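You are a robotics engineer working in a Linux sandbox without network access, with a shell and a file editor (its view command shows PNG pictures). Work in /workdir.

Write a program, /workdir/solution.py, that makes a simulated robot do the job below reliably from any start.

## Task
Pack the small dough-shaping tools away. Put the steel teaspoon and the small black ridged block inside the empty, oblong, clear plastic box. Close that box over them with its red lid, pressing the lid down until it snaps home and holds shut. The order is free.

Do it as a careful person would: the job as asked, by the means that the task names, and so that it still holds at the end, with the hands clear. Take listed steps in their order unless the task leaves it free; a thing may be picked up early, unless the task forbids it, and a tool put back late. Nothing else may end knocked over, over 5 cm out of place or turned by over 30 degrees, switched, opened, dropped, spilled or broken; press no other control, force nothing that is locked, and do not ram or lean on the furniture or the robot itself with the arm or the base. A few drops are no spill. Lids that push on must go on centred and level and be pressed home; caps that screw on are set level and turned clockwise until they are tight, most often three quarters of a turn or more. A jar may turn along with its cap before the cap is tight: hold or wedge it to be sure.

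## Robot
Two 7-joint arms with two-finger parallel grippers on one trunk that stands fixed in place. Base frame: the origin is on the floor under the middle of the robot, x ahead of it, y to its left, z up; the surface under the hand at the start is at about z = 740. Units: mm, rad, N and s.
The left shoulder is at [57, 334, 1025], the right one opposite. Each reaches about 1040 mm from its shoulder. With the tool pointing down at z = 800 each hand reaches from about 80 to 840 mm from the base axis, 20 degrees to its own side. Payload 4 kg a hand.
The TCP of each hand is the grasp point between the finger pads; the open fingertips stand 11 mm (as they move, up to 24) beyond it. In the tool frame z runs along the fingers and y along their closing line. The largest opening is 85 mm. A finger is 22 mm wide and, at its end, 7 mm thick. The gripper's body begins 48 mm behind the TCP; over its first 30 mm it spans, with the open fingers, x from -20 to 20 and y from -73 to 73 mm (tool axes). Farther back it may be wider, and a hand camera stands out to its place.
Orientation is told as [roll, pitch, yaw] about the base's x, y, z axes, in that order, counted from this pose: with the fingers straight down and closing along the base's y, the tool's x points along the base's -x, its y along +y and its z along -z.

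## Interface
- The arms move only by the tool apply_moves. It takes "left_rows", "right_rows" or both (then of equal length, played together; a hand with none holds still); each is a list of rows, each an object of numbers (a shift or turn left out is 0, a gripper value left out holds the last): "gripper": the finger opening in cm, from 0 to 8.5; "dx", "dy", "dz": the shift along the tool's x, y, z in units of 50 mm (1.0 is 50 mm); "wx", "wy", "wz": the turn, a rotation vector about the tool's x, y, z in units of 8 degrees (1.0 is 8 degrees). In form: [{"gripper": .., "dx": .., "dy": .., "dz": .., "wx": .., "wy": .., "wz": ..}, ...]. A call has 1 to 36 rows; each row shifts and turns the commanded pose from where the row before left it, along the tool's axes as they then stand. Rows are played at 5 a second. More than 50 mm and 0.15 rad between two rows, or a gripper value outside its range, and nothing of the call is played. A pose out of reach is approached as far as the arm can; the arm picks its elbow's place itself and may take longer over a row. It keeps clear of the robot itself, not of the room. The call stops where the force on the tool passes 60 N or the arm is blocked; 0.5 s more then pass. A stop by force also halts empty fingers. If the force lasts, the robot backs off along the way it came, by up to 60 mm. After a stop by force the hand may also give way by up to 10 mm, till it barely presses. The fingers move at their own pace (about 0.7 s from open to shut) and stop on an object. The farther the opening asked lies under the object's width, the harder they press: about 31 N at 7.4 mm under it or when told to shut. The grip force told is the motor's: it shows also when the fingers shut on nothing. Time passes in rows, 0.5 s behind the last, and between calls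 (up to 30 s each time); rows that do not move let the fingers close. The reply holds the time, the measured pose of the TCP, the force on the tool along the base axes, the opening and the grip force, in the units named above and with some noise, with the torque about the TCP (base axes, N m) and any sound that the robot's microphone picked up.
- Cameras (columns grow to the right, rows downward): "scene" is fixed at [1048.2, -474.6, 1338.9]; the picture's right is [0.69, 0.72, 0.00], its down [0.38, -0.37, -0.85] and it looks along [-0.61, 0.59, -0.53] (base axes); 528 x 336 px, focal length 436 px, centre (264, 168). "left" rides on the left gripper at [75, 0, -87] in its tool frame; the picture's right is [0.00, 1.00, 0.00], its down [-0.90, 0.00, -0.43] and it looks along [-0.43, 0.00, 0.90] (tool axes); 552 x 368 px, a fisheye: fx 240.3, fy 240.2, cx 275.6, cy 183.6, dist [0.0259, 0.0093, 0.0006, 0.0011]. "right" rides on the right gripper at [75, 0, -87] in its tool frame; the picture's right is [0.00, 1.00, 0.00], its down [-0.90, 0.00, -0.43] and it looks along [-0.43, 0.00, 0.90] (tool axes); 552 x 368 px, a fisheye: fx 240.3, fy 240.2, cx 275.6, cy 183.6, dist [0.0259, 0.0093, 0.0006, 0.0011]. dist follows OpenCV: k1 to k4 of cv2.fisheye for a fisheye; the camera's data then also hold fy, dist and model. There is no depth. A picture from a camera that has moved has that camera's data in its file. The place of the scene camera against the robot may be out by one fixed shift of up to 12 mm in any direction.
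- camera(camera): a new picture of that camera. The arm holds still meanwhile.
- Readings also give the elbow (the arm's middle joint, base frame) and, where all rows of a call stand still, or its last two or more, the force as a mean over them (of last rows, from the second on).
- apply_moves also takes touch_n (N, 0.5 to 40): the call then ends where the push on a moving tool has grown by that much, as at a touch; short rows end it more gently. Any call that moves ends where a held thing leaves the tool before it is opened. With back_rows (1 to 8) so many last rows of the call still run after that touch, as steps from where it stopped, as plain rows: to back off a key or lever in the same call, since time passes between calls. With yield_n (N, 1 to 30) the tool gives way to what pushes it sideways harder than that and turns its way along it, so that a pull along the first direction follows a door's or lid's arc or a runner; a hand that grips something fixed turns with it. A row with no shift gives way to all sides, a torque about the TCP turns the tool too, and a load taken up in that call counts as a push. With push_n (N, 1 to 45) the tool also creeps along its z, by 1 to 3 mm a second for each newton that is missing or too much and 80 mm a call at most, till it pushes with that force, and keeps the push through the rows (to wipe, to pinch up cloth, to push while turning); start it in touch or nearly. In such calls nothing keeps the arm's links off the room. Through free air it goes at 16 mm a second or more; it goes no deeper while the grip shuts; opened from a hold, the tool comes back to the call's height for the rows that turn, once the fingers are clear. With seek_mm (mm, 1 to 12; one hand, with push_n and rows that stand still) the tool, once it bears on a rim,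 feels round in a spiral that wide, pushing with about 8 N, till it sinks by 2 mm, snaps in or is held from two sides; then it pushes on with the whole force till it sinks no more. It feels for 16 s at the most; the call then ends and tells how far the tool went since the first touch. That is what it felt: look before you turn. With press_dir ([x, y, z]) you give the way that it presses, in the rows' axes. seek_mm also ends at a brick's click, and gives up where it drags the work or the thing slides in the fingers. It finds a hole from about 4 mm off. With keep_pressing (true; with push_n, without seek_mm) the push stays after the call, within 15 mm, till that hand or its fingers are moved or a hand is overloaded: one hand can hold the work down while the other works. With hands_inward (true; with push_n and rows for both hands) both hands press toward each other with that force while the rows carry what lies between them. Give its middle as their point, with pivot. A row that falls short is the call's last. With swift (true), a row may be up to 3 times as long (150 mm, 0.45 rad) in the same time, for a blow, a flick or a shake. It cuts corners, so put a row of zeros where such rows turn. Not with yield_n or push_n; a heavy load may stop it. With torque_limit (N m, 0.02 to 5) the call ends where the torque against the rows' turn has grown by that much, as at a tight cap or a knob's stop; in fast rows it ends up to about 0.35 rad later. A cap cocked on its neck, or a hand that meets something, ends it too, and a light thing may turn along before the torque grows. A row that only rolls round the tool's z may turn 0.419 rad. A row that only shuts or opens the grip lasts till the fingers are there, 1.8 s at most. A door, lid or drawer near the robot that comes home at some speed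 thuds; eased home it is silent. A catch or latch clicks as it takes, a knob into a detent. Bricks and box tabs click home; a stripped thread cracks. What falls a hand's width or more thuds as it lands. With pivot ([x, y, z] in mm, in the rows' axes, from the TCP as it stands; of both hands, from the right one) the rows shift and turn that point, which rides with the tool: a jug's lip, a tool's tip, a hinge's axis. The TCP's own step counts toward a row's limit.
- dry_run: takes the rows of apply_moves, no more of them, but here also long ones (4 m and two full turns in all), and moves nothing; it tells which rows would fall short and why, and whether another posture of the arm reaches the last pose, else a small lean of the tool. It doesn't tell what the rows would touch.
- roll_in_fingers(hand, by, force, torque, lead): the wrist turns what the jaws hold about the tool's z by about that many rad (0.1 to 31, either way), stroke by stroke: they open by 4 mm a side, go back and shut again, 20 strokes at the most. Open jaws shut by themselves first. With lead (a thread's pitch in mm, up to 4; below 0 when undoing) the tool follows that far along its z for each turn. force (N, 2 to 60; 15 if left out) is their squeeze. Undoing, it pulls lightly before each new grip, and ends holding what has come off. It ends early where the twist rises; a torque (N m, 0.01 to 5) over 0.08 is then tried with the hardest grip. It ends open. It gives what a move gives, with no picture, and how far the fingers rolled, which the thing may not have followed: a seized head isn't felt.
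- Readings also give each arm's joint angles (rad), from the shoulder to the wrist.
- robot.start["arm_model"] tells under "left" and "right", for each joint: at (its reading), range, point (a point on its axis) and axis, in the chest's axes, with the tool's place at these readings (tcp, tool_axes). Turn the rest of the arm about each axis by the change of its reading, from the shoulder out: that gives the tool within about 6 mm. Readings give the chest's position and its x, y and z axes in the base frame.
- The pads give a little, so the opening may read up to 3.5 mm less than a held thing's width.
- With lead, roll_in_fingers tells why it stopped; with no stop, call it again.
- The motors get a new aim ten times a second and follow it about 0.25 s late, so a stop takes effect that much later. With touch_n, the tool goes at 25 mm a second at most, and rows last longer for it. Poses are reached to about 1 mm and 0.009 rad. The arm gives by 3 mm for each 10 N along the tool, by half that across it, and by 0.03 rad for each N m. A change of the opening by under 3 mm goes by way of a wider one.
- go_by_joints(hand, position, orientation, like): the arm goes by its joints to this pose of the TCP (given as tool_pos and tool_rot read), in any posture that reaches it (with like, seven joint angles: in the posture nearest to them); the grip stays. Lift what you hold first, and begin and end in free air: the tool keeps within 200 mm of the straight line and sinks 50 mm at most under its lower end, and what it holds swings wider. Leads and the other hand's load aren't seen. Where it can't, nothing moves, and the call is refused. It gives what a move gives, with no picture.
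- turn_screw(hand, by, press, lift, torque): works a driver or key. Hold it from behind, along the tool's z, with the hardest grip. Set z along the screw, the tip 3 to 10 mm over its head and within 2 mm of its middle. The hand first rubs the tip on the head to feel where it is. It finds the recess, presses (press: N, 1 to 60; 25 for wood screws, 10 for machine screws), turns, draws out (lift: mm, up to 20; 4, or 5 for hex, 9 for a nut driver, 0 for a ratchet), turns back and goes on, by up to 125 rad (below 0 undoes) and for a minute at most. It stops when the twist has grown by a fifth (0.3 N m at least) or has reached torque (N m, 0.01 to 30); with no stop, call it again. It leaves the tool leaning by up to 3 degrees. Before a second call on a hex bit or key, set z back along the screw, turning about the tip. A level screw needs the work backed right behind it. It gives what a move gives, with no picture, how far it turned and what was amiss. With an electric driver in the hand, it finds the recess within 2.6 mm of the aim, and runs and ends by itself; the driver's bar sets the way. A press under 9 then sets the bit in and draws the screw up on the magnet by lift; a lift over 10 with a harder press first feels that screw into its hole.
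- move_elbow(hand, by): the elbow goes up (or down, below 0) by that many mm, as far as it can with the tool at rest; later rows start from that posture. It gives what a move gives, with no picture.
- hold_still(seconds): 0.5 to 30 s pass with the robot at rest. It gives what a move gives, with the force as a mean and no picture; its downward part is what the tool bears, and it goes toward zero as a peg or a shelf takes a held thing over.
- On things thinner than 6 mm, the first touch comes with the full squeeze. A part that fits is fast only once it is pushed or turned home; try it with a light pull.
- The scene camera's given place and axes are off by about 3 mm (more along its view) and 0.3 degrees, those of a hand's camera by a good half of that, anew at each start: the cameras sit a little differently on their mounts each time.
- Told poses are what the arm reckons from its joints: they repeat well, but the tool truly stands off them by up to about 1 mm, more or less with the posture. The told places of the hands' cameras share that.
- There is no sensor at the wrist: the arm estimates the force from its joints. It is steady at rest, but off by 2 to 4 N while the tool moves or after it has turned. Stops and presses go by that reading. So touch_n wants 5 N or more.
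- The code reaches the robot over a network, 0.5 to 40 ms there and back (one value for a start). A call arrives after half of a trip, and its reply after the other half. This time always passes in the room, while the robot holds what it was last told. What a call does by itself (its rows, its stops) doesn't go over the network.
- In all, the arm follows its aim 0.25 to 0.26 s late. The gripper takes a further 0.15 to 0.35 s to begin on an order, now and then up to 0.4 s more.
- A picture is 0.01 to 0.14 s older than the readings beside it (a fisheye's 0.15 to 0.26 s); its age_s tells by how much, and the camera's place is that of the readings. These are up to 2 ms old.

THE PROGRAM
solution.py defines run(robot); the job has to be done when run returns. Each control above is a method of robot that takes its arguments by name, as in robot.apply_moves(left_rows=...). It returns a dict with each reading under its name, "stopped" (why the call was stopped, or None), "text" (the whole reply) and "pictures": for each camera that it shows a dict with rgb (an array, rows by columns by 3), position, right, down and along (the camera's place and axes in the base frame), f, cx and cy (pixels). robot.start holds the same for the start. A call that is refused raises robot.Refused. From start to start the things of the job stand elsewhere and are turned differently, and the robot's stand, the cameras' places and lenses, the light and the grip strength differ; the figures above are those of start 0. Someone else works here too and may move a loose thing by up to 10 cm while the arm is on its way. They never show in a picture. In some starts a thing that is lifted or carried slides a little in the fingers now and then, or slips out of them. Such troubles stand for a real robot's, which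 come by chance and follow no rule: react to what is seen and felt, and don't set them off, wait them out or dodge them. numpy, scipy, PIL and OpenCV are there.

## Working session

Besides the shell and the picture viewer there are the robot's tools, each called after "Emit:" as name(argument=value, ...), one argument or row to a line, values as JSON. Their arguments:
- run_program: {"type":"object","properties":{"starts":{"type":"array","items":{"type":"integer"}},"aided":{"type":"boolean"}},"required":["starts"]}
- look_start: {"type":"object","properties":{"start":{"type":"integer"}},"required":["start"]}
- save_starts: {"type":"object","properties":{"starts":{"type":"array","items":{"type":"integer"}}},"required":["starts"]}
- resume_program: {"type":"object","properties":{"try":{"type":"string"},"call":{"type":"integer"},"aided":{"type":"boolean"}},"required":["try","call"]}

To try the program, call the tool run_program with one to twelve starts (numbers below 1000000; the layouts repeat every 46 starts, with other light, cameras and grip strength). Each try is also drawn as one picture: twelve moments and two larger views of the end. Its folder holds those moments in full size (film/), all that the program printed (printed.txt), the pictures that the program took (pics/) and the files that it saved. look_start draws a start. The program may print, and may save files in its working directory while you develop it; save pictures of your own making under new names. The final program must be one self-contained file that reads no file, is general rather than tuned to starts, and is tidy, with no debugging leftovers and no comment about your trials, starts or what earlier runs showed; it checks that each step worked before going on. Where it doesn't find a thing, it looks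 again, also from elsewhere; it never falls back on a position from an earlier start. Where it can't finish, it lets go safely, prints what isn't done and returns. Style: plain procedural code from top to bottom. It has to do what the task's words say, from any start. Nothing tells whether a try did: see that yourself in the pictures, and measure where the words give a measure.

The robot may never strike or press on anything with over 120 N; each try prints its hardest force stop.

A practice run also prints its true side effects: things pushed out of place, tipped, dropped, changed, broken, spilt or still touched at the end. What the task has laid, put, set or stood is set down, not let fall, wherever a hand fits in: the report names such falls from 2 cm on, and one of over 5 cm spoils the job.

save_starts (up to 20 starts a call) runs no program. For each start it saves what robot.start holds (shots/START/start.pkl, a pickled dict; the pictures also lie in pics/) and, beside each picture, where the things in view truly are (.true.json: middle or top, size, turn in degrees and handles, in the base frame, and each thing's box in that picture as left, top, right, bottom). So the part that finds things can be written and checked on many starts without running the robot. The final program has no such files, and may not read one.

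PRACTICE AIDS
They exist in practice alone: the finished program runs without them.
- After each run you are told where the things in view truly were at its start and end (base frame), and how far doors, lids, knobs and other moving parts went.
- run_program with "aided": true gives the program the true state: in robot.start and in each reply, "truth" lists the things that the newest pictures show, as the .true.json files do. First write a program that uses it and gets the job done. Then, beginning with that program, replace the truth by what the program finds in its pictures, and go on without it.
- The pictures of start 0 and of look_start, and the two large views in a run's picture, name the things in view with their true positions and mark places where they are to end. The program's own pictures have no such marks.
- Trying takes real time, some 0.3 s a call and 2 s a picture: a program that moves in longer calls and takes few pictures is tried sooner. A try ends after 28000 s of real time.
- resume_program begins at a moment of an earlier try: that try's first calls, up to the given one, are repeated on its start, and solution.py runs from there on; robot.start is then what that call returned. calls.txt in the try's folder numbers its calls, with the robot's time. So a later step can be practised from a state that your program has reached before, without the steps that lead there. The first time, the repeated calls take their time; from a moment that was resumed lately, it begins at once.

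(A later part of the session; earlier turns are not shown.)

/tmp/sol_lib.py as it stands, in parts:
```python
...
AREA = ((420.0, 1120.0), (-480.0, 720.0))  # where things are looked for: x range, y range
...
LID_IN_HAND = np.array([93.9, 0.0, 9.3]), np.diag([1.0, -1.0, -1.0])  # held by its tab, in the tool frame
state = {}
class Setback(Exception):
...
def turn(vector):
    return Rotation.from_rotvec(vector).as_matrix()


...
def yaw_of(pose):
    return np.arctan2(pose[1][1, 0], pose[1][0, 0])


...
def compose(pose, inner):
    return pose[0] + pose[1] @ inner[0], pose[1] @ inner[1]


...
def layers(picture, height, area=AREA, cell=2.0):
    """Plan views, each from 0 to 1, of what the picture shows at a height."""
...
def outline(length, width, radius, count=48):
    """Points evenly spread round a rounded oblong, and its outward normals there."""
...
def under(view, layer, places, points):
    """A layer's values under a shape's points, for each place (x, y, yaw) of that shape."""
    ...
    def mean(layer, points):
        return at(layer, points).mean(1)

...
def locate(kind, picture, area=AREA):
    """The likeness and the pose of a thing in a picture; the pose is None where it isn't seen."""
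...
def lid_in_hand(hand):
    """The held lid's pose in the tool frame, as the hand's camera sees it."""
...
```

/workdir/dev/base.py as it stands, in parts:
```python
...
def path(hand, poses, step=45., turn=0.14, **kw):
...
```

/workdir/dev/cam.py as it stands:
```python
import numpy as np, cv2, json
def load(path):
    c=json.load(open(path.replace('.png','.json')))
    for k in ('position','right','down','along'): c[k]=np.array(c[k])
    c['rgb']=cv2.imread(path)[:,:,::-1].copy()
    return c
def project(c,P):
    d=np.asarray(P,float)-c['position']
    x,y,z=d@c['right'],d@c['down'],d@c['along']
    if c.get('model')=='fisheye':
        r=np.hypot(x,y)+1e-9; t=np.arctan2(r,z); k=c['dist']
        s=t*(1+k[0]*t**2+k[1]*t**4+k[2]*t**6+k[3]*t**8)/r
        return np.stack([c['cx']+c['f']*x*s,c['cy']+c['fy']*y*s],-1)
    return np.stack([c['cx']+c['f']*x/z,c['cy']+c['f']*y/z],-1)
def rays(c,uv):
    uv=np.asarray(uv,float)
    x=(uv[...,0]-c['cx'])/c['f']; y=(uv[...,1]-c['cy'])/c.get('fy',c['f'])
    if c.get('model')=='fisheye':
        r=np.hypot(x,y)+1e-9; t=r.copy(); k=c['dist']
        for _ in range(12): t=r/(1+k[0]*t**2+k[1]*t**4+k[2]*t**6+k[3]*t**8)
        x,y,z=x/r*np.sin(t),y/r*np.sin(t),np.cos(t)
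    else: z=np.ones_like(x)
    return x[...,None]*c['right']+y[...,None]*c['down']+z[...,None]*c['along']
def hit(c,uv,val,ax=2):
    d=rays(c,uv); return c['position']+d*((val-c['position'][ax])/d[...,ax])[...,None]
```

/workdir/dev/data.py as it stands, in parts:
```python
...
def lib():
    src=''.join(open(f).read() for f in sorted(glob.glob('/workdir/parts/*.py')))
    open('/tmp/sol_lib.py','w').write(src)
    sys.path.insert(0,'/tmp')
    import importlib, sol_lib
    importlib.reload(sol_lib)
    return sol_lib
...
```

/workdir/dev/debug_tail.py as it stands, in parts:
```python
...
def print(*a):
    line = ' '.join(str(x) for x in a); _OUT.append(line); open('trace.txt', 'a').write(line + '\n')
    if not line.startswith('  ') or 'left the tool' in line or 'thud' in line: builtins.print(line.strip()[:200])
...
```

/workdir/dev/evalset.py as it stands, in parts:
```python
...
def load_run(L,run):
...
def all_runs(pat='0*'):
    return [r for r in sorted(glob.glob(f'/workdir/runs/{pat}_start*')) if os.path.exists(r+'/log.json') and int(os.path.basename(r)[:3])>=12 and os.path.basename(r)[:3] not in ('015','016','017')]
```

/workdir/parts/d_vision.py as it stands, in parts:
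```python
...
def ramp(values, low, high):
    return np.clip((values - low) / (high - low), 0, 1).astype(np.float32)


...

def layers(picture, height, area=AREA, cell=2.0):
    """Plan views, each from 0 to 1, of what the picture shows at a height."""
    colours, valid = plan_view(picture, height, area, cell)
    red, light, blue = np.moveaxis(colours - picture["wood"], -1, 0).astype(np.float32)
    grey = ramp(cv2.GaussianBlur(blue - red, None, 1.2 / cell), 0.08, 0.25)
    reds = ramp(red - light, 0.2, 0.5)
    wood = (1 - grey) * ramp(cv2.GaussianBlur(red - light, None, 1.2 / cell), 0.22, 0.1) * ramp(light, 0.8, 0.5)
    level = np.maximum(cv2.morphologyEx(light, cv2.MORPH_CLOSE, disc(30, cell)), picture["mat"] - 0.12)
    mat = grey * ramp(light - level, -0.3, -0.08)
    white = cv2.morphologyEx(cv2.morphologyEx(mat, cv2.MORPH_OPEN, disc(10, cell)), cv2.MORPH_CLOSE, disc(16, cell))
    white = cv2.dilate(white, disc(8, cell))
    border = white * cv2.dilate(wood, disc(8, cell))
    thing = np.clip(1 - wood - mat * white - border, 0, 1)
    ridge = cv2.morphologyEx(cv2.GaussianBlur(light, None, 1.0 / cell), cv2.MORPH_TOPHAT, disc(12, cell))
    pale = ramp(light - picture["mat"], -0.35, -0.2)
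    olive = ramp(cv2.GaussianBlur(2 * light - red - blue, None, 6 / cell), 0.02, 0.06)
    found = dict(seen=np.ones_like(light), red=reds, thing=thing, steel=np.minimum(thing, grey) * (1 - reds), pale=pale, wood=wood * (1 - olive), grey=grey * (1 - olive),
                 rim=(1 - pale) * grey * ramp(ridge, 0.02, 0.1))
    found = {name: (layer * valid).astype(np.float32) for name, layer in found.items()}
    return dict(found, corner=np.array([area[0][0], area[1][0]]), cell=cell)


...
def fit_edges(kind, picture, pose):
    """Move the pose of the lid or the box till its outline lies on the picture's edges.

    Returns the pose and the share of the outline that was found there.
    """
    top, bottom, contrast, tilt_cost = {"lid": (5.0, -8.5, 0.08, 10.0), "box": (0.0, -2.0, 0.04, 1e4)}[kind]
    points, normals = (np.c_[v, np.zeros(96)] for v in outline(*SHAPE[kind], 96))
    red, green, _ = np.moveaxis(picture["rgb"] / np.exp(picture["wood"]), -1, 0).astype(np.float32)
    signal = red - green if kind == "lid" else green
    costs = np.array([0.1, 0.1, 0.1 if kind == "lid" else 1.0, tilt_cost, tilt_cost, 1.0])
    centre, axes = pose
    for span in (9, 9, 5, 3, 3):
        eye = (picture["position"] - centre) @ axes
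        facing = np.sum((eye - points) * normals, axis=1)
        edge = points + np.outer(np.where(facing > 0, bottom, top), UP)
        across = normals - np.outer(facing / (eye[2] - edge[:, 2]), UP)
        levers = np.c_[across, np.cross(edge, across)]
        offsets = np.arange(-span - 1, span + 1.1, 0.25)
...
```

View /workdir/start0/pics/000_scene.png

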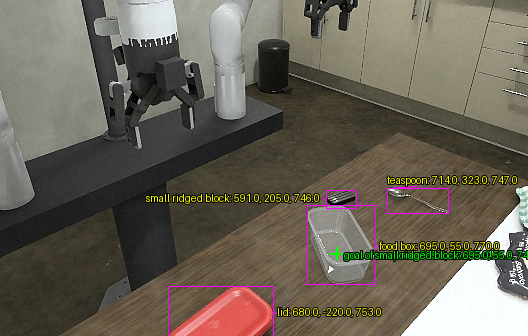

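```bash
cd /workdir && ls runs | tr '\n' ' '; ls runs/022*; cat dev/data.py dev/show_n.py dev/mont.py dev/t_box.py; cat runs/022_start12/trace.txt 2>/dev/null | head -80
```

```text
003_start0 004_start0 005_start0 006_start0 007_start0 008_start1 009_start1 010_start1 011_start13 012_start13 012_start4 012_start9 013_start0 013_start1 013_start10 013_start12 013_start15 013_start16 013_start17 013_start19 013_start2 013_start3 013_start6 013_start8 014_start22 014_start23 014_start24 014_start25 014_start29 015_start3 016_start0 017_start0 018_start0 018_start1 019_start0 019_start1 020_start3 021_start18 022_start12 022_start25 022_start3 022_start9 runs/022_start12:
calls.txt
film
film.png
log.json
pics
printed.txt
solution.py
trace.txt

runs/022_start25:
calls.txt
film
film.png
log.json
pics
printed.txt
solution.py
trace.txt

runs/022_start3:
calls.txt
film
film.png
log.json
pics
printed.txt
solution.py
trace.txt

runs/022_start9:
calls.txt
film
film.png
log.json
pics
printed.txt
solution.py
trace.txt
import sys,glob,json,os,numpy as np,cv2
sys.path.insert(0,'/workdir/dev')
from cam import load
def lib():
    src=''.join(open(f).read() for f in sorted(glob.glob('/workdir/parts/*.py')))
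    open('/tmp/sol_lib.py','w').write(src)
    sys.path.insert(0,'/tmp')
    import importlib, sol_lib
    importlib.reload(sol_lib)
    return sol_lib
def runs():
    return sorted(glob.glob('/workdir/runs/01[234]_start*'),key=lambda p:int(p.split('start')[-1]))
def pics(run):
    log=json.load(open(run+'/log.json'))
    fs=[f for f in sorted(glob.glob(run+'/pics/*.png')) if '/000_' not in f]
    out=[]
    for e,f in zip(log,fs):
        p=load(f); p['file']=f; p['tag']=e['tag']; p['hand']=e['hand']; p['truth']=log[-1]['truth']; p['truth_now']=e['truth']
        p['pose']=(np.array(e['tool'][0]),np.array(e['tool'][1]))
        out.append(p)
    return out
# usage: show_n.py kind run:n ...   draws the picture of call n, truth outline green, clear mask dimmed
import sys; sys.path.insert(0,'/workdir/dev')
from evalset import *
L=lib(); ims=[]; kind=sys.argv[1]
for a in sys.argv[2:]:
    run,n=a.split(':')
    p=[p for p in load_run(L,'/workdir/runs/'+run) if p['n']==int(n)][0]
    im=p['rgb'][:,:,::-1].copy(); im[p['clear']==0]=im[p['clear']==0]*0.6+30
    t=p['truth'].get(kind)
    if t:
        z={'box':801,'lid':t['centre'][2]+5}.get(kind,t['centre'][2])
        for q in L.project(p,L.footprint(kind,(np.r_[t['centre'][:2],z],L.turn(L.UP*np.radians(t['yaw']))))): cv2.circle(im,tuple(int(v) for v in q),1,(0,255,0),-1)
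        x,y,_=t['centre']
        if not p['held']: print(a,'lean %.0f'%np.degrees(np.arccos(-p['pose'][1][2,2])),'locate',L.locate(kind,p,((x-220,x+220),(y-220,y+220)))[0] if L.state.setdefault('things',{}) is not None else 0)
    cv2.putText(im,a,(5,15),0,0.45,(0,255,255)); ims.append(im)
while len(ims)%2: ims.append(ims[0]*0)
cv2.imwrite('/tmp/m.png',np.vstack([np.hstack(ims[i:i+2]) for i in range(0,len(ims),2)]))
import sys, cv2, numpy as np
def mont(files,out,cols=3,scale=1.0):
    ims=[]
    for f in files:
        im=cv2.imread(f) if isinstance(f,str) else f
        c=np.zeros((368,552,3),np.uint8); c[:min(368,im.shape[0]),:min(552,im.shape[1])]=im[:368,:552]
        if isinstance(f,str): cv2.putText(c,f[-34:],(3,12),0,0.4,(0,255,255),1)
        ims.append(c)
    while len(ims)%cols: ims.append(np.zeros_like(ims[0]))
    m=np.vstack([np.hstack(ims[i:i+cols]) for i in range(0,len(ims),cols)])
    if scale!=1: m=cv2.resize(m,None,fx=scale,fy=scale,interpolation=cv2.INTER_AREA)
    cv2.imwrite(out,m)
if __name__=='__main__':
    mont(sys.argv[3:],sys.argv[1],int(sys.argv[2]))
import sys,time; sys.path.insert(0,'/workdir/dev')
from evalset import *
from multiprocessing import Pool
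import pickle
cv2.setNumThreads(1)
L=lib()
def job(r):
    out=[]
    for p in load_run(L,r):
        t=p['truth'].get('box')
        if t is None: continue
        if 'lid' in p['truth'] and p['truth']['lid']['centre'][2]>785 and not (p['held'] and p['held'][0]=='lid'): continue
        v=L.layers(p,L.RIM)
        true=np.r_[t['centre'][:2],np.radians(t['yaw'])]
        seen=L.under(v,'seen',[true],L.outline(158,86,20)[0]).mean()
        sc,pl=L.search('box',p,L.AREA,L.RIM)
        e=np.array([999,999,0.]) if pl is None else np.r_[pl[:2]-true[:2],(np.degrees(pl[2])-t['yaw']+90)%180-90]
        steps=np.array(list(L.itertools.product(range(-4,5,2),repeat=3)))*[1,1,0.01]
        out.append(dict(run=p['run'],file=p['file'],seen=seen,sc=sc,e=e,true=L.likeness('box',v,true+steps).max(),held=p['held'] and p['held'][0],d=np.linalg.norm(p['position']-np.r_[true[:2],801]),tag=p['tag']))
    return out
if __name__=='__main__':
    with Pool(2) as P: R=sum(P.map(job,all_runs(*sys.argv[1:]),1),[])
    pickle.dump(R,open('/tmp/R.pkl','wb'))
    ok=lambda r:np.hypot(*r['e'][:2])<9 and abs(r['e'][2])<6
    f=lambda r:f"{r['file'][14:]} sc {r['sc']:.2f} true {r['true']:.2f} seen {r['seen']:.2f} d {r['d']:.0f} e {np.round(r['e'])} {r['held']}"
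    print(len(R),'false top'); [print('  ',f(r)) for r in sorted((r for r in R if not ok(r)),key=lambda r:-r['sc'])[:12]]
    print('close low'); [print('  ',f(r)) for r in sorted((r for r in R if r['d']<260 and r['seen']>0.6),key=lambda r:r['true'])[:10]]
    print('survey best',sorted([(round(max([r['sc'] for r in R if r['run']==s and r['tag']=='survey' and ok(r)]+[0]),2),s[9:]) for s in {r['run'] for r in R if r['tag']}])[:8])
  #14 survey box at [ 655.  -170.2  801. ] yaw 92 err [-0.   2.8] -0.2 truez 770.0 tilt 0
  #14 survey lid at [ 780.9 -217.9  753. ] yaw -90 err [0.9 2.1] 0.1 truez 753.0 tilt 3
  #14 survey spoon at [798.4 268.7 747. ] yaw 51 err [3.4 1.7] 0.4 truez 747.0 tilt 0
  #14 survey block at [727.3 142.4 747. ] yaw 72 err [ 1.3 -0.6] 4.5 truez 746.0 tilt 0
  #14 edge 606.0
  #14 plan block ('left', 0.35, 1, 1)
  #16 spot block at [725.2 143.7 747. ] yaw 67 err [-0.8  0.7] 0.4 truez 746.0 tilt 0
  #20 touch_down None z 764.7 w 80.4
  #21 grip left block 60.0
  #24 spot box at [ 653.4 -174.1  801. ] yaw 92 err [-1.6 -1.1] -0.3 truez 770.0 tilt 0
  #27 touch_down None z 768.6 w 60.0
  #32 spot box at [ 653.7 -173.7  801. ] yaw 92 err [-0.3 -0.7] -0.1 truez 770.0 tilt 0
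  #32 plan spoon ('left', 0.35, 0, 1)
  #34 spot spoon at [797.6 267.7 747. ] yaw 51 err [2.6 0.7] 0.4 truez 747.0 tilt 0
  #38 touch_down None z 769.4 w 35.5
  #39 grip left spoon 6.5
  #42 spot box at [ 653.  -173.5  801. ] yaw 92 err [-1.  -0.5] -0.0 truez 770.0 tilt 0
  #45 touch_down None z 789.5 w 6.5
  #50 spot box at [ 653.7 -171.2  801. ] yaw 92 err [-0.3 -1.2] -0.2 truez 770.0 tilt 0
  #50 rearrange ['lid'] ('box', array([  0., 195.,   0.]))
  #53 spot box at [ 654.2 -167.9  801. ] yaw 92 err [0.2 2.1] -0.1 truez 770.0 tilt 0
  #53 rearrange ['lid'] ('box', array([  0., 195.,   0.]))
  #57 touch_down None z 802.7 w 35.5
  #58 grip right box 7.2
  #64 spot box at [655.   28.9 801. ] yaw 92 err [-1.   2.9] -0.4 truez 770.0 tilt 0
  #64 shifted box [  0. 195.   0.] box shift [  0.9 196.9   0. ]
  #64 rearrange ['lid'] ('lid', array([-45., -15.,   0.]))
  #66 spot lid at [ 779.5 -217.1  753. ] yaw -90 err [-0.5  2.9] -0.0 truez 753.0 tilt 3
  #66 rearrange ['lid'] ('lid', array([-45.,   0.,   0.]))
      #70 t=135.3 right stop=row 8 (right hand): TOUCH [] F=[0.7, 1.2, 1.3] w=40.3
  #70 touch_down 0.5477324912272934 z 783.0 w 40.3
  #70 touch lid right lean 8
  #76 spot lid at [ 732.3 -217.1  753. ] yaw -90 err [-0.7  2.9] -0.5 truez 753.0 tilt 3
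  #76 shifted lid [-45.   0.   0.] box shift [  0.9 196.9   0. ]
  #78 spot box at [656.9  28.2 801. ] yaw 92 err [0.9 2.2] -0.2 truez 770.0 tilt 0
  #80 spot box at [653.6  26.8 801. ] yaw 92 err [-2.4  0.8] -0.4 truez 770.0 tilt 0
  #80 MEASURE right box at [655.2  27.5 801. ] yaw 92 err [-0.8  1.5] -0.3 truez 770.0 tilt 0
  #82 spot lid at [ 730.7 -219.2  753. ] yaw -90 err [-2.3  0.8] -0.5 truez 753.0 tilt 3
  #84 spot lid at [ 734.1 -218.8  753. ] yaw -89 err [1.1 1.2] -0.5 truez 753.0 tilt 3
  #84 MEASURE right lid at [ 732.4 -219.   753. ] yaw -90 err [-0.6  1. ] -0.5 truez 753.0 tilt 3
  #88 touch_down None z 767.2 w 40.1
  #92 grip right lid 49.9
  #93 in hand [91.2 -1.4  8.5] [ 0.8  0.1 -0.3] F [ 0.4  1.1 -1.3] dz -0.9 lid z 754.1 lid at [ 733.5 -222.9  754.1] yaw -89 err [0.5 1.1] 0.2 truez 753.0 tilt 3
  #96 spot box at [655.6  26.9 801. ] yaw 92 err [-0.4  0.9] -0.3 truez 770.0 tilt 0
  #98 in hand [94.2 -3.   9. ] [-0.6 -0.2 -0.3] F [ 0.3  1.1 -1.4] dz -1.0 lid z 888.7 lid at [651.6  -2.1 888.7] yaw 92 err [-2.4  1.9] 0.1 truez 888.0 tilt 21
  #102 in hand [93.8 -2.6  8.4] [-0.4 -0.  -0.5] F [ 0.8  0.7 -1.1] dz -1.3 lid z 802.9 lid at [653.2  31.3 802.9] yaw 92 err [-1.8  1.3] -0.5 truez 802.0 tilt 1
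  #108 spot lid at [654.9  29.5 801. ] yaw 93 err [-0.1 -0.5] 0.5 truez 801.0 tilt 0
      #112 t=205.8 left stop=row 8 (left hand): TOUCH [] F=[0.4, 0.3, 2.1] w=0.0
  #112 touch_down -1.836352085016756 z 828.9 w 0.0
  #112 touch lid left lean 0
      #114 t=207.8 left stop= ['heard: snap'] F=[-3.6, 3.4, 19.0] w=0.0
  #118 spot lid at [654.   29.5 801. ] yaw 93 err [ 0.  -0.5] -0.5 truez 799.0 tilt 0
      #123 t=223.1 right stop=row 8 (right hand): TOUCH [] F=[0.2, 0.4, 3.3] w=40.1
  #123 touch_down -2.6538781141978234 z 827.2 w 40.1
  #123 touch lid right lean 4
  #129 spot lid at [ 657.1 -153.   801. ] yaw 93 err [-0.9  3. ] -0.5 truez 799.0 tilt 0
  #129 shifted lid [  -0.8 -186.9   -0. ] box shift [ 4.  14.4  0. ]
END clock 236.4 calls 130 cpu 23
```

```bash
cd /workdir && cat > dev/t_lid.py <<'EOF'
import sys,time; sys.path.insert(0,'/workdir/dev')
from evalset import *
from multiprocessing import Pool
import pickle
cv2.setNumThreads(1)
L=lib()
def job(r):
    out=[]
    for p in load_run(L,r):
        t=p['truth'].get('lid')
        if t is None or (p['held'] and p['held'][0]=='lid'): continue
        c=np.array(t['centre'])
        if c[2]>810: continue
        true=np.r_[c[:2],np.radians(t['yaw'])]
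        L.state['things']={'lid':(c,L.turn(L.UP*true[2]))} if c[2]>780 else {}
        x,y,_=c
        area=((x-220,x+220),(y-220,y+220))
        v=L.layers(p,c[2]+4,area)
        seen=L.under(v,'seen',[true],L.outline(170,98,27)[0]).mean()
        if seen<0.3: continue
        sc,pose=L.locate('lid',p,area)
        e=np.full(4,999.) if pose is None else np.r_[pose[0]-c,(np.degrees(L.yaw_of(pose))-t['yaw']+180)%360-180]
        out.append(dict(run=p['run'],file=p['file'],seen=seen,sc=sc,e=e,d=np.linalg.norm(p['position']-c),tag=p['tag'],n=p['n'],hand=p['hand'],z=c[2]))
    return out
if __name__=='__main__':
    with Pool(2) as P: R=sum(P.map(job,all_runs(*sys.argv[1:]),1),[])
    pickle.dump(R,open('/tmp/RL.pkl','wb'))
    f=lambda r:f"{r['file'][14:]} sc {r['sc']:.2f} seen {r['seen']:.2f} d {r['d']:.0f} e {np.round(r['e'],1)} {r['tag']}"
    close=[r for r in R if r['d']<260 and r['seen']>0.8]
    print(len(R),len(close))
    print('close low'); [print('  ',f(r)) for r in sorted(close,key=lambda r:r['sc'])[:6]]
    print('close bad'); [print('  ',f(r)) for r in close if np.hypot(*r['e'][:2])>5 or abs(r['e'][3])>2 or abs(r['e'][2])>10]
    far=[r for r in R if r['seen']>0.95 and r['d']>=260]
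    print('far missed',sum(r['e'][0]>900 for r in far),'of',len(far),'flipped',sum(90<abs(r['e'][3])<200 for r in far),'wrong z',sum(10<abs(r['e'][2])<200 for r in far))
    good=np.array([r['e'] for r in close if r['e'][0]<900 and abs(r['e'][3])<5])
    print('close rms',np.sqrt((good**2).mean(0)).round(2))
    pairs=[(a['e']+b['e'])/2 for a,b in zip(close,close[1:]) if a['run']==b['run'] and a['hand']==b['hand'] and a['tag'] and a['tag'].startswith('lid') and b['tag'] and b['tag'].startswith('lid') and max(a['e'][0],b['e'][0])<900]
    print('pairs',len(pairs),np.sqrt((np.array(pairs)**2).mean(0)).round(2),np.abs(pairs).max(0).round(1)) if pairs else print({r['tag'] for r in R})
EOF
time python dev/t_lid.py
```

```text
398 96
close low
   022_start25/pics/234_left.png sc 0.32 seen 1.00 d 208 e [999. 999. 999. 999.] None
   022_start25/pics/108_left.png sc 0.32 seen 1.00 d 208 e [999. 999. 999. 999.] None
   022_start25/pics/139_left.png sc 0.33 seen 1.00 d 208 e [999. 999. 999. 999.] None
   022_start25/pics/178_left.png sc 0.33 seen 1.00 d 208 e [999. 999. 999. 999.] None
   022_start25/pics/127_left.png sc 0.34 seen 1.00 d 208 e [999. 999. 999. 999.] None
   022_start25/pics/187_left.png sc 0.34 seen 1.00 d 208 e [999. 999. 999. 999.] None
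close bad
   022_start25/pics/108_left.png sc 0.32 seen 1.00 d 208 e [999. 999. 999. 999.] None
   022_start25/pics/118_left.png sc 0.34 seen 1.00 d 208 e [999. 999. 999. 999.] None
   022_start25/pics/127_left.png sc 0.34 seen 1.00 d 208 e [999. 999. 999. 999.] None
   022_start25/pics/139_left.png sc 0.33 seen 1.00 d 208 e [999. 999. 999. 999.] None
   022_start25/pics/148_left.png sc 0.34 seen 1.00 d 207 e [999. 999. 999. 999.] None
   022_start25/pics/158_left.png sc 0.34 seen 1.00 d 207 e [999. 999. 999. 999.] None
   022_start25/pics/167_left.png sc 0.34 seen 1.00 d 208 e [999. 999. 999. 999.] None
   022_start25/pics/178_left.png sc 0.33 seen 1.00 d 208 e [999. 999. 999. 999.] None
   022_start25/pics/187_left.png sc 0.34 seen 1.00 d 208 e [999. 999. 999. 999.] None
   022_start25/pics/196_left.png sc 0.35 seen 1.00 d 208 e [999. 999. 999. 999.] None
   022_start25/pics/205_left.png sc 0.34 seen 1.00 d 207 e [999. 999. 999. 999.] None
   022_start25/pics/214_left.png sc 0.36 seen 1.00 d 208 e [999. 999. 999. 999.] None
   022_start25/pics/223_left.png sc 0.36 seen 1.00 d 207 e [999. 999. 999. 999.] None
   022_start25/pics/234_left.png sc 0.32 seen 1.00 d 208 e [999. 999. 999. 999.] None
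   022_start25/pics/242_left.png sc 0.35 seen 1.00 d 207 e [999. 999. 999. 999.] None
   022_start3/pics/141_left.png sc 0.48 seen 1.00 d 210 e [999. 999. 999. 999.] None
   022_start3/pics/150_left.png sc 0.35 seen 1.00 d 210 e [999. 999. 999. 999.] None
   022_start3/pics/159_left.png sc 0.37 seen 1.00 d 210 e [999. 999. 999. 999.] None
   022_start3/pics/168_left.png sc 0.47 seen 1.00 d 209 e [999. 999. 999. 999.] None
   022_start3/pics/177_left.png sc 0.47 seen 1.00 d 210 e [999. 999. 999. 999.] None
   022_start3/pics/186_left.png sc 0.45 seen 1.00 d 210 e [999. 999. 999. 999.] None
   022_start3/pics/195_left.png sc 0.48 seen 1.00 d 211 e [999. 999. 999. 999.] None
   022_start3/pics/204_left.png sc 0.46 seen 1.00 d 211 e [999. 999. 999. 999.] None
   022_start3/pics/215_left.png sc 0.49 seen 1.00 d 210 e [999. 999. 999. 999.] None
   022_start3/pics/224_left.png sc 0.50 seen 1.00 d 211 e [999. 999. 999. 999.] None
   022_start3/pics/235_left.png sc 0.50 seen 1.00 d 211 e [999. 999. 999. 999.] None
   022_start3/pics/246_left.png sc 0.50 seen 1.00 d 211 e [999. 999. 999. 999.] None
   022_start3/pics/257_left.png sc 0.51 seen 1.00 d 211 e [999. 999. 999. 999.] None
   022_start3/pics/265_left.png sc 0.46 seen 1.00 d 212 e [999. 999. 999. 999.] None
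   022_start3/pics/274_left.png sc 0.49 seen 1.00 d 211 e [999. 999. 999. 999.] None
far missed 5 of 96 flipped 0 wrong z 0
close rms [1.77 1.74 0.35 0.24]
pairs 20 [0.71 0.97 0.   0.17] [1.2 2.1 0.  0.5]
real	0m58.337s
user	1m34.766s
sys	0m2.606s
```

```bash
cd /workdir && cat > /tmp/sig.py <<'EOF'
import sys; sys.path.insert(0,'/workdir/dev')
from evalset import *
L=lib()
ims=[]
for run,n in [('022_start25',108),('022_start3',150),('022_start12',93),('022_start12',98)]:
    p=[p for p in load_run(L,'/workdir/runs/'+run) if p['n']==n][0]
    lg=np.log(p['rgb'].astype(np.float32)+4)-p['wood']
    r,g,b=np.moveaxis(lg,-1,0)
    m=(r-g)+0.6*(b-g)
    lin=p['rgb']/np.exp(p['wood'])
    s=lin[...,0]-lin[...,1]
    s2=lin[...,0]+0.6*lin[...,2]-1.6*lin[...,1]
    f=lambda v,lo,hi:cv2.cvtColor((np.clip((v-lo)/(hi-lo),0,1)*255).astype(np.uint8),cv2.COLOR_GRAY2BGR)
    ims.append(np.hstack([p['rgb'][:,:,::-1],f(m,-0.2,1.2),f(s2,-0.3,2)]))
cv2.imwrite('/tmp/m.png',np.vstack(ims))
EOF
python /tmp/sig.py
```

```text
Traceback (most recent call last):
  File "/tmp/sig.py", line 6, in <module>
    p=[p for p in load_run(L,'/workdir/runs/'+run) if p['n']==n][0]
      ~~~~~~~~~~~~~~~~~~~~~~~~~~~~~~~~~~~~~~~~~~~~~~~~~~~~~~~~~~^^^
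IndexError: list index out of range
```

View /tmp/m.png

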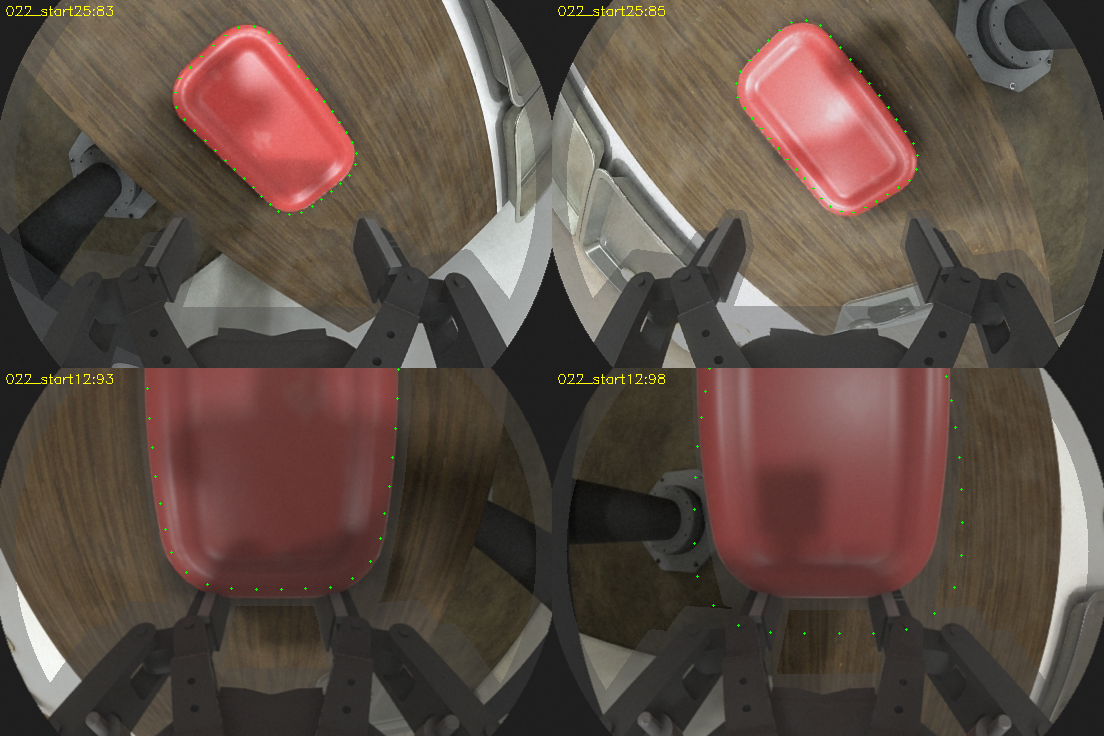

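```bash
cd /workdir && sed -i "s/for run,n in .*/for run,n in [('022_start25',85),('022_start3',-1),('022_start12',93),('022_start12',98)]:/; s/if p\['n'\]==n\]/if p['n']==n or (n<0 and '150_left' in p['file'])]/" /tmp/sig.py && python /tmp/sig.py
```

```text
(no output)
```

View /tmp/m.png

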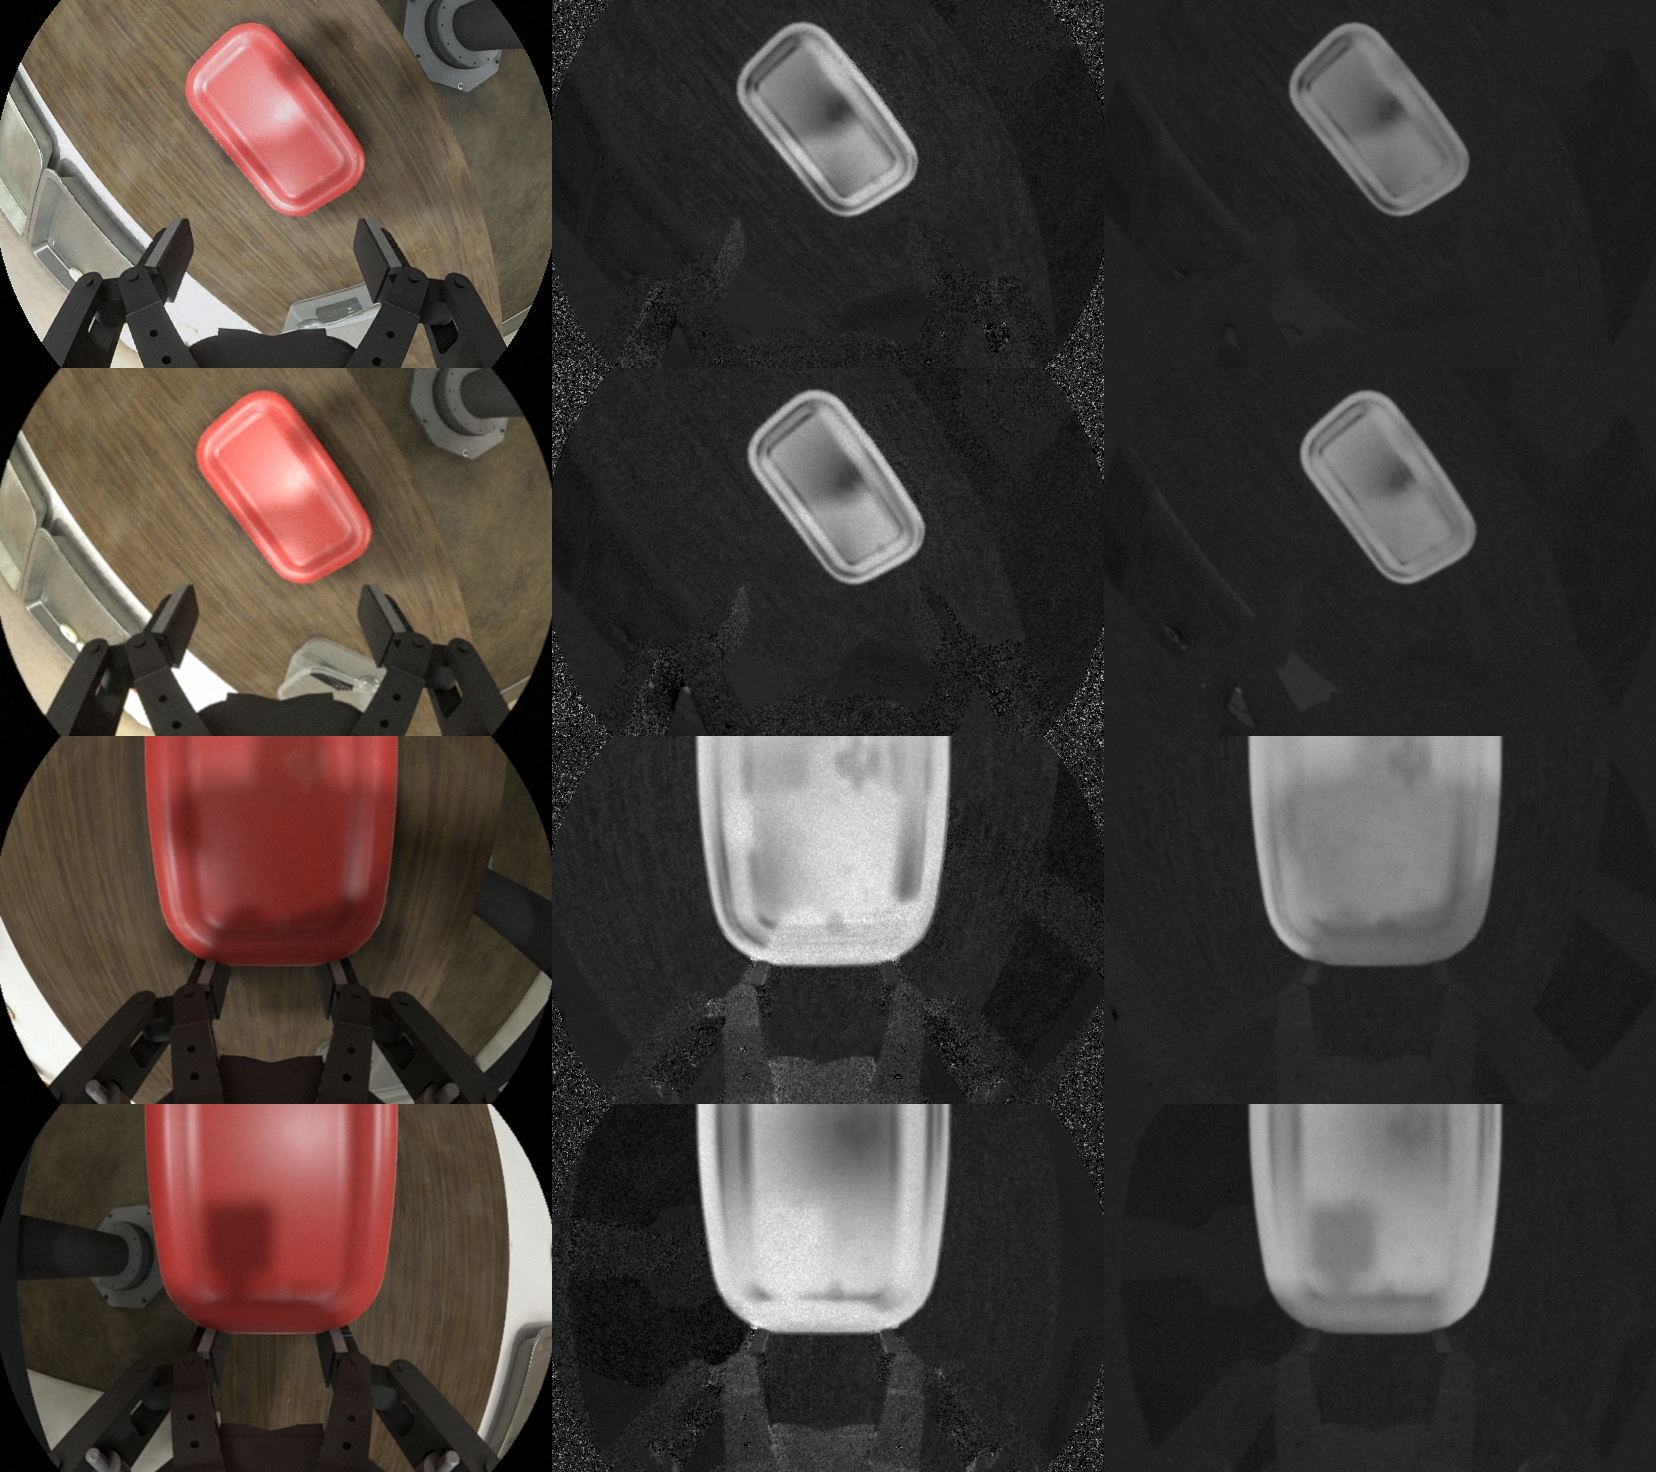

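```bash
cd /workdir && python - <<'EOF'
import re
p='parts/d_vision.py'; s=open(p).read()
s=s.replace('''def layers(picture, height, area=AREA, cell=2.0):''','''def redness(colours):
    """For colours divided by the wood's: about 0 on wood, grey and white, and about 1 on the lid, even in glare."""
    return (colours @ [1.0, -1.6, 0.6]).astype(np.float32)


def layers(picture, height, area=AREA, cell=2.0):''')
s=s.replace("reds = ramp(red - light, 0.2, 0.5)","reds = ramp(redness(np.exp(colours - picture[\"wood\"])), 0.2, 0.4)")
s=s.replace('''    red, green, _ = np.moveaxis(picture["rgb"] / np.exp(picture["wood"]), -1, 0).astype(np.float32)
    signal = red - green if kind == "lid" else green
''','''    colours = (picture["rgb"] + 4.0) / np.exp(picture["wood"])
    signal = redness(colours) if kind == "lid" else colours[..., 1].astype(np.float32)
''')
open(p,'w').write(s)
EOF
time python dev/t_lid.py
cat > dev/t_hand.py <<'EOF'
import sys; sys.path.insert(0,'/workdir/dev')
from evalset import *
L=lib(); np.set_printoptions(precision=1,suppress=True,linewidth=200)
for r in all_runs(*sys.argv[1:]):
    if '"lid", [' not in open(r+'/log.json').read(): continue
    for p in load_run(L,r):
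        if not(p['held'] and p['held'][0]=='lid'): continue
        p['clear']=p['whole']; tool=p['pose']
        L.snapshot=lambda h:p; L.measured=lambda h:tool
        try: h=L.lid_in_hand('x')
        except L.Setback as e: print(p['run'],p['n'],e); continue
        t=p['truth']['lid']; w=L.compose(tool,h)
        print(p['run'],p['n'],p['hand'],h[0],np.degrees(Rotation.from_matrix(h[1]@L.LID_IN_HAND[1].T).as_rotvec()),'true in hand',tool[1].T@(np.array(t['centre'])-tool[0]),'tilt',t['tilt'],'%.1f'%np.degrees(np.arccos(w[1][2,2])))
EOF
python dev/t_hand.py
```

```text
398 96
close low
   019_start0/pics/076_right.png sc 0.93 seen 1.00 d 211 e [ 2.  -0.9  0.  -0. ] None
   013_start0/pics/038_right.png sc 0.97 seen 1.00 d 224 e [ 1.8 -0.6  0.  -0.1] lid
   022_start25/pics/205_left.png sc 1.00 seen 1.00 d 207 e [ 1.5 -1.5  0.   0. ] None
   022_start25/pics/187_left.png sc 1.00 seen 1.00 d 208 e [ 1.7 -1.2  0.  -0. ] None
   019_start1/pics/115_left.png sc 1.00 seen 1.00 d 209 e [ 0.8  1.3  0.  -0.3] None
   022_start25/pics/148_left.png sc 1.00 seen 1.00 d 207 e [ 1.7 -1.1  0.   0.1] None
close bad
far missed 0 of 96 flipped 0 wrong z 0
close rms [1.7  1.56 0.29 0.2 ]
pairs 20 [0.71 1.02 0.   0.17] [1.2 2.2 0.  0.4]
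019_start0 69 right [93.  -0.6  0.5] [1.9 0.  0.5] true in hand [92.7  0.6  9. ] tilt 3 3.4
019_start0 71 right [95.1 -2.1  7. ] [-1.4 -4.4  0.4] true in hand [93.3  0.4 15.2] tilt 5 4.8
019_start0 73 right [95.7 -2.3  7.2] [-1.6 -4.3  0.3] true in hand [92.8 -0.2 15.5] tilt 17 17.8
019_start1 79 right [94.9 -2.2  4.2] [-0.9  0.1  0.2] true in hand [93.  -0.1  9.2] tilt 3 2.9
019_start1 81 right [94.9 -0.4  4.6] [-0.7 -0.   0.2] true in hand [93.8  0.3  9.6] tilt 1 0.9
019_start1 83 right [95.1 -0.3  4.7] [-0.9 -0.   0.2] true in hand [92.9  0.5 10. ] tilt 22 22.1
022_start12 93 right [91.3 -1.6  8.3] [ 0.1 -0.  -0.4] true in hand [92.4 -0.8  9.5] tilt 3 2.8
022_start12 96 right [92.9 -2.8  8.9] [ 0.2 -0.2 -0.6] true in hand [91.7 -0.6  9.3] tilt 12 11.9
022_start12 98 right [93.7 -2.7  8.9] [ 0.  -0.1 -0.3] true in hand [92.1 -0.6  8.9] tilt 21 21.7
022_start12 102 right [93.5 -2.7  8.3] [-0.6 -0.1 -0.5] true in hand [92.5 -0.8  9.2] tilt 1 0.5
real	0m56.076s
user	1m42.104s
sys	0m1.238s
```

```bash
cd /workdir && cat > /tmp/c.py <<'EOF'
import sys; sys.path.insert(0,'/workdir/dev')
from evalset import *
L=lib(); np.set_printoptions(precision=2,suppress=True,linewidth=200)
for r in ['022_start12','019_start1']:
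  for p in load_run(L,'/workdir/runs/'+r):
    if p['hand']!='right': continue
    t=p['pose']; A=t[1].T@np.array([p['right'],p['down'],p['along']]).T
    print(r,p['n'],t[1].T@(p['position']-t[0]),np.degrees(Rotation.from_matrix(A).as_euler('zyx')),p['held'] and p['held'][0])
EOF
python /tmp/c.py; cat runs/022_start12/pics/0*_right.json | head -30
```

```text
022_start12 3 [ 74.7   -0.69 -88.8 ] [ 90.02 -25.61   0.02] None
022_start12 5 [ 75.28  -0.93 -89.21] [ 90.01 -25.6   -0.12] None
022_start12 7 [ 75.44  -0.95 -88.71] [ 89.97 -25.64  -0.08] None
022_start12 53 [ 75.08  -0.7  -88.6 ] [ 89.96 -25.56   0.01] None
022_start12 64 [ 75.05  -1.11 -88.7 ] [ 89.98 -25.58  -0.03] None
022_start12 66 [ 74.91  -1.41 -88.91] [ 90.02 -25.57   0.03] None
022_start12 76 [ 74.74  -1.21 -88.89] [ 89.96 -25.6   -0.1 ] None
022_start12 78 [ 74.16  -0.32 -88.78] [ 89.95 -25.51  -0.09] None
022_start12 80 [ 76.09   0.33 -88.76] [ 89.93 -25.48   0.02] None
022_start12 82 [ 76.34  -0.27 -88.58] [ 89.95 -25.53   0.09] None
022_start12 84 [ 74.09   0.16 -88.79] [ 89.9  -25.46  -0.13] None
022_start12 93 [ 74.02   0.28 -88.86] [ 90.02 -25.49  -0.09] lid
022_start12 96 [ 75.68  -0.66 -88.51] [ 89.92 -25.59   0.01] lid
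022_start12 98 [ 76.36  -0.45 -88.34] [ 90.02 -25.57   0.13] lid
022_start12 102 [ 75.86  -0.16 -88.89] [ 89.92 -25.46   0.05] lid
022_start12 129 [ 75.06  -0.86 -88.85] [ 89.95 -25.63   0.05] None
019_start1 3 [ 76.08   0.51 -88.45] [ 89.93 -25.41   0.06] None
019_start1 5 [ 76.17   0.28 -88.47] [ 89.95 -25.36  -0.  ] None
019_start1 7 [ 76.41   0.35 -87.92] [ 90.02 -25.45  -0.01] None
019_start1 63 [ 75.84  -0.39 -88.3 ] [ 89.98 -25.48   0.12] None
019_start1 65 [ 74.48   0.6  -88.5 ] [ 90.01 -25.48  -0.02] None
019_start1 67 [ 74.79   0.59 -88.75] [ 89.96 -25.43  -0.06] None
019_start1 69 [ 75.12  -0.55 -88.3 ] [ 89.92 -25.51   0.07] None
019_start1 79 [ 75.28  -0.73 -88.65] [ 89.93 -25.52   0.07] lid
019_start1 81 [ 75.19   0.65 -88.3 ] [ 89.91 -25.48  -0.08] lid
019_start1 83 [ 75.19   0.98 -88.28] [ 89.94 -25.44  -0.05] lid
{"position": [409.2, -245.0, 1122.3], "right": [-0.0003, 1.0, -0.0008], "down": [0.9034, 0.0006, 0.4289], "along": [0.4289, -0.0006, -0.9034], "f": 240.3, "cx": 275.6, "cy": 183.6, "fy": 240.2, "dist": [0.0259, 0.0093, 0.0006, 0.0011], "model": "fisheye", "age_s": 0.206}{"position": [674.6, -169.1, 1089.4], "right": [0.0001, -1.0, 0.0018], "down": [-0.9017, 0.0007, 0.4323], "along": [-0.4323, -0.0016, -0.9017], "f": 240.3, "cx": 275.6, "cy": 183.6, "fy": 240.2, "dist": [0.0259, 0.0093, 0.0006, 0.0011], "model": "fisheye", "age_s": 0.211}{"position": [779.7, -169.3, 1100.8], "right": [0.0006, -1.0, -0.0019], "down": [-0.9617, -0.0011, 0.2743], "along": [-0.2743, 0.0017, -0.9617], "f": 240.3, "cx": 275.6, "cy": 183.6, "fy": 240.2, "dist": [0.0259, 0.0093, 0.0006, 0.0011], "model": "fisheye", "age_s": 0.206}{"position": [853.1, -169.3, 1111.9], "right": [0.0015, -1.0, 0.0012], "down": [-0.9997, -0.0015, 0.0265], "along": [-0.0265, -0.0014, -0.9997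], "f": 240.3, "cx": 275.6, "cy": 183.6, "fy": 240.2, "dist": [0.0259, 0.0093, 0.0006, 0.0011], "model": "fisheye", "age_s": 0.207}{"position": [693.7, -159.7, 1009.8], "right": [0.2659, -0.964, -0.0005], "down": [-0.8697, -0.2401, 0.4314], "along": [-0.416, -0.1144, -0.9022], "f": 240.3, "cx": 275.6, "cy": 183.6, "fy": 240.2, "dist": [0.0259, 0.0093, 0.0006, 0.0011], "model": "fisheye", "age_s": 0.204}{"position": [690.5, 49.4, 1010.3], "right": [0.5167, -0.8561, 0.0003], "down": [-0.7723, -0.4659, 0.4318], "along": [-0.3696, -0.2233, -0.9019], "f": 240.3, "cx": 275.6, "cy": 183.6, "fy": 240.2, "dist": [0.0259, 0.0093, 0.0006, 0.0011], "model": "fisheye", "age_s": 0.199}{"position": [822.6, -210.6, 961.6], "right": [0.1566, -0.9876, 0.0037], "down": [-0.8912, -0.1397, 0.4316], "along": [-0.4257, -0.0709, -0.902], "f": 240.3, "cx": 275.6, "cy": 183.6, "fy": 240.2, "dist": [0.0259, 0.0093, 0.0006, 0.0011], "model": "fisheye", "age_s": 0.197}{"position": [772.8, -208.1, 960.8], "right": [0.1743, -0.9847, 0.0064], "down": [-0.8915, -0.155, 0.4258], "along": [-0.4182, -0.0799, -0.9049], "f": 240.3, "cx": 275.6, "cy": 183.6, "fy": 240.2, "dist": [0.0259, 0.0093, 0.0006, 0.0011], "model": "fisheye", "age_s": 0.189}
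```

```bash
cd /workdir && cat > /tmp/c.py <<'EOF'
import sys; sys.path.insert(0,'/workdir/dev')
from evalset import *
L=lib(); np.set_printoptions(precision=2,suppress=True,linewidth=200)
L.table_colours=lambda p:(0,0); L.cover=lambda *a:None
for r in all_runs():
  P=list(load_run(L,r))
  for h in ('left','right'):
    Q=[p for p in P if p['hand']==h]
    if len(Q)<6: continue
    A=np.vstack([np.c_[p['pose'][1],np.eye(3)] for p in Q]); y=np.concatenate([p['position']-p['pose'][0]-p['pose'][1]@L.CAMERA_AT for p in Q])
    x=np.linalg.solve(A.T@A+0.003*np.eye(6),A.T@y)
    print(os.path.basename(r),h,len(Q),'in tool',x[:3],'base',x[3:],'res %.2f'%np.std(A@x-y))
EOF
python /tmp/c.py
```

```text
012_start13 left 7 in tool [-0.13  1.03  1.08] base [-0.64  1.03  1.43] res 0.62
012_start13 right 7 in tool [ 0.06 -0.08 -0.05] base [0.42 0.96 1.76] res 0.13
012_start4 left 9 in tool [ 0.   -0.08 -0.75] base [-0.04  0.12 -0.67] res 0.16
012_start9 left 7 in tool [ 0.14  0.09 -0.61] base [ 0.11  0.31 -0.34] res 0.13
012_start9 right 7 in tool [ 0.12  0.04 -0.55] base [ 0.74 -0.52  0.89] res 0.11
013_start0 left 9 in tool [-0.01  0.1  -0.56] base [-0.3   0.15 -0.56] res 0.09
013_start1 left 9 in tool [-0.14 -0.02  0.44] base [0.2  0.16 0.51] res 0.14
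013_start10 left 9 in tool [ 0.18  0.01 -0.26] base [ 0.19  0.05 -0.27] res 0.18
013_start12 left 7 in tool [-0.03 -0.02  0.32] base [-0.28 -0.18  0.3 ] res 0.14
013_start12 right 7 in tool [ 0.12  0.04 -0.22] base [-0.38  0.99  1.61] res 0.08
013_start15 left 9 in tool [-0.03 -0.03  0.08] base [0.12 0.08 0.21] res 0.23
013_start16 left 9 in tool [ 0.02  0.06 -0.48] base [-0.25  0.19 -0.47] res 0.13
013_start17 left 9 in tool [ 0.03 -0.01 -0.02] base [0.34 0.16 0.05] res 0.11
013_start19 left 9 in tool [ 0.13 -0.11  0.08] base [-0.12 -0.37  0.17] res 0.17
013_start2 right 9 in tool [ 0.16  0.06 -0.9 ] base [-0.62 -0.29  0.44] res 0.19
013_start3 left 7 in tool [-0.01  0.1   0.85] base [ 0.05 -0.02  0.99] res 0.15
013_start3 right 7 in tool [ 0.25 -0.1  -0.66] base [-0.33 -0.73  0.72] res 0.30
013_start6 left 7 in tool [ 0.05 -0.09  0.2 ] base [ 0.23 -0.03  0.25] res 0.15
013_start6 right 7 in tool [ 0.21 -0.04 -0.45] base [ 0.19 -1.04  1.24] res 0.10
013_start8 left 9 in tool [ 0.12 -0.01 -0.04] base [ 0.2   0.3  -0.09] res 0.17
014_start22 left 9 in tool [0.08 0.02 0.02] base [ 0.28 -0.08  0.07] res 0.16
014_start23 left 9 in tool [-0.07  0.06 -0.2 ] base [ 0.11 -0.38 -0.2 ] res 0.14
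014_start24 left 9 in tool [0.09 0.09 1.  ] base [-0.07 -0.11  1.16] res 0.18
014_start25 left 9 in tool [-0.    0.09 -0.56] base [ 0.    0.33 -0.45] res 0.15
014_start29 left 7 in tool [-0.08  0.04  0.67] base [ 0.21 -0.16  0.62] res 0.14
014_start29 right 7 in tool [-0.02 -0.08 -0.33] base [-0.74 -0.31  1.24] res 0.14
018_start0 left 38 in tool [ 0.23 -0.09 -0.34] base [-0.47  0.13 -0.38] res 0.15
018_start0 right 6 in tool [ 0.55 -0.83 -0.33] base [0.03 0.03 1.43] res 0.14
018_start1 left 48 in tool [ 0.07 -0.06 -0.59] base [-0.01  0.24 -0.48] res 0.15
019_start0 left 10 in tool [-0.07  0.09  0.15] base [-0.29  0.24  0.22] res 0.11
019_start0 right 10 in tool [ 0.08  0.04 -0.77] base [0.64 0.98 1.04] res 0.16
019_start1 left 12 in tool [ 0.08 -0.05 -0.61] base [ 0.03  0.24 -0.51] res 0.14
019_start1 right 10 in tool [ 0.13  0.07 -0.39] base [ 0.77 -0.24  1.06] res 0.15
022_start12 left 11 in tool [ 0.15  0.04 -0.72] base [-0.35 -0.09 -0.63] res 0.17
022_start12 right 16 in tool [ 0.07 -0.03 -0.35] base [-0.34  0.91  1.44] res 0.16
022_start25 left 75 in tool [ 0.06  0.   -0.39] base [-0.01  0.24 -0.35] res 0.17
022_start3 left 79 in tool [ 0.08  0.01 -0.51] base [ 0.27 -0.09 -0.4 ] res 0.17
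022_start3 right 6 in tool [ 0.52  0.26 -0.3 ] base [-0.78 -0.59  1.02] res 0.10
```

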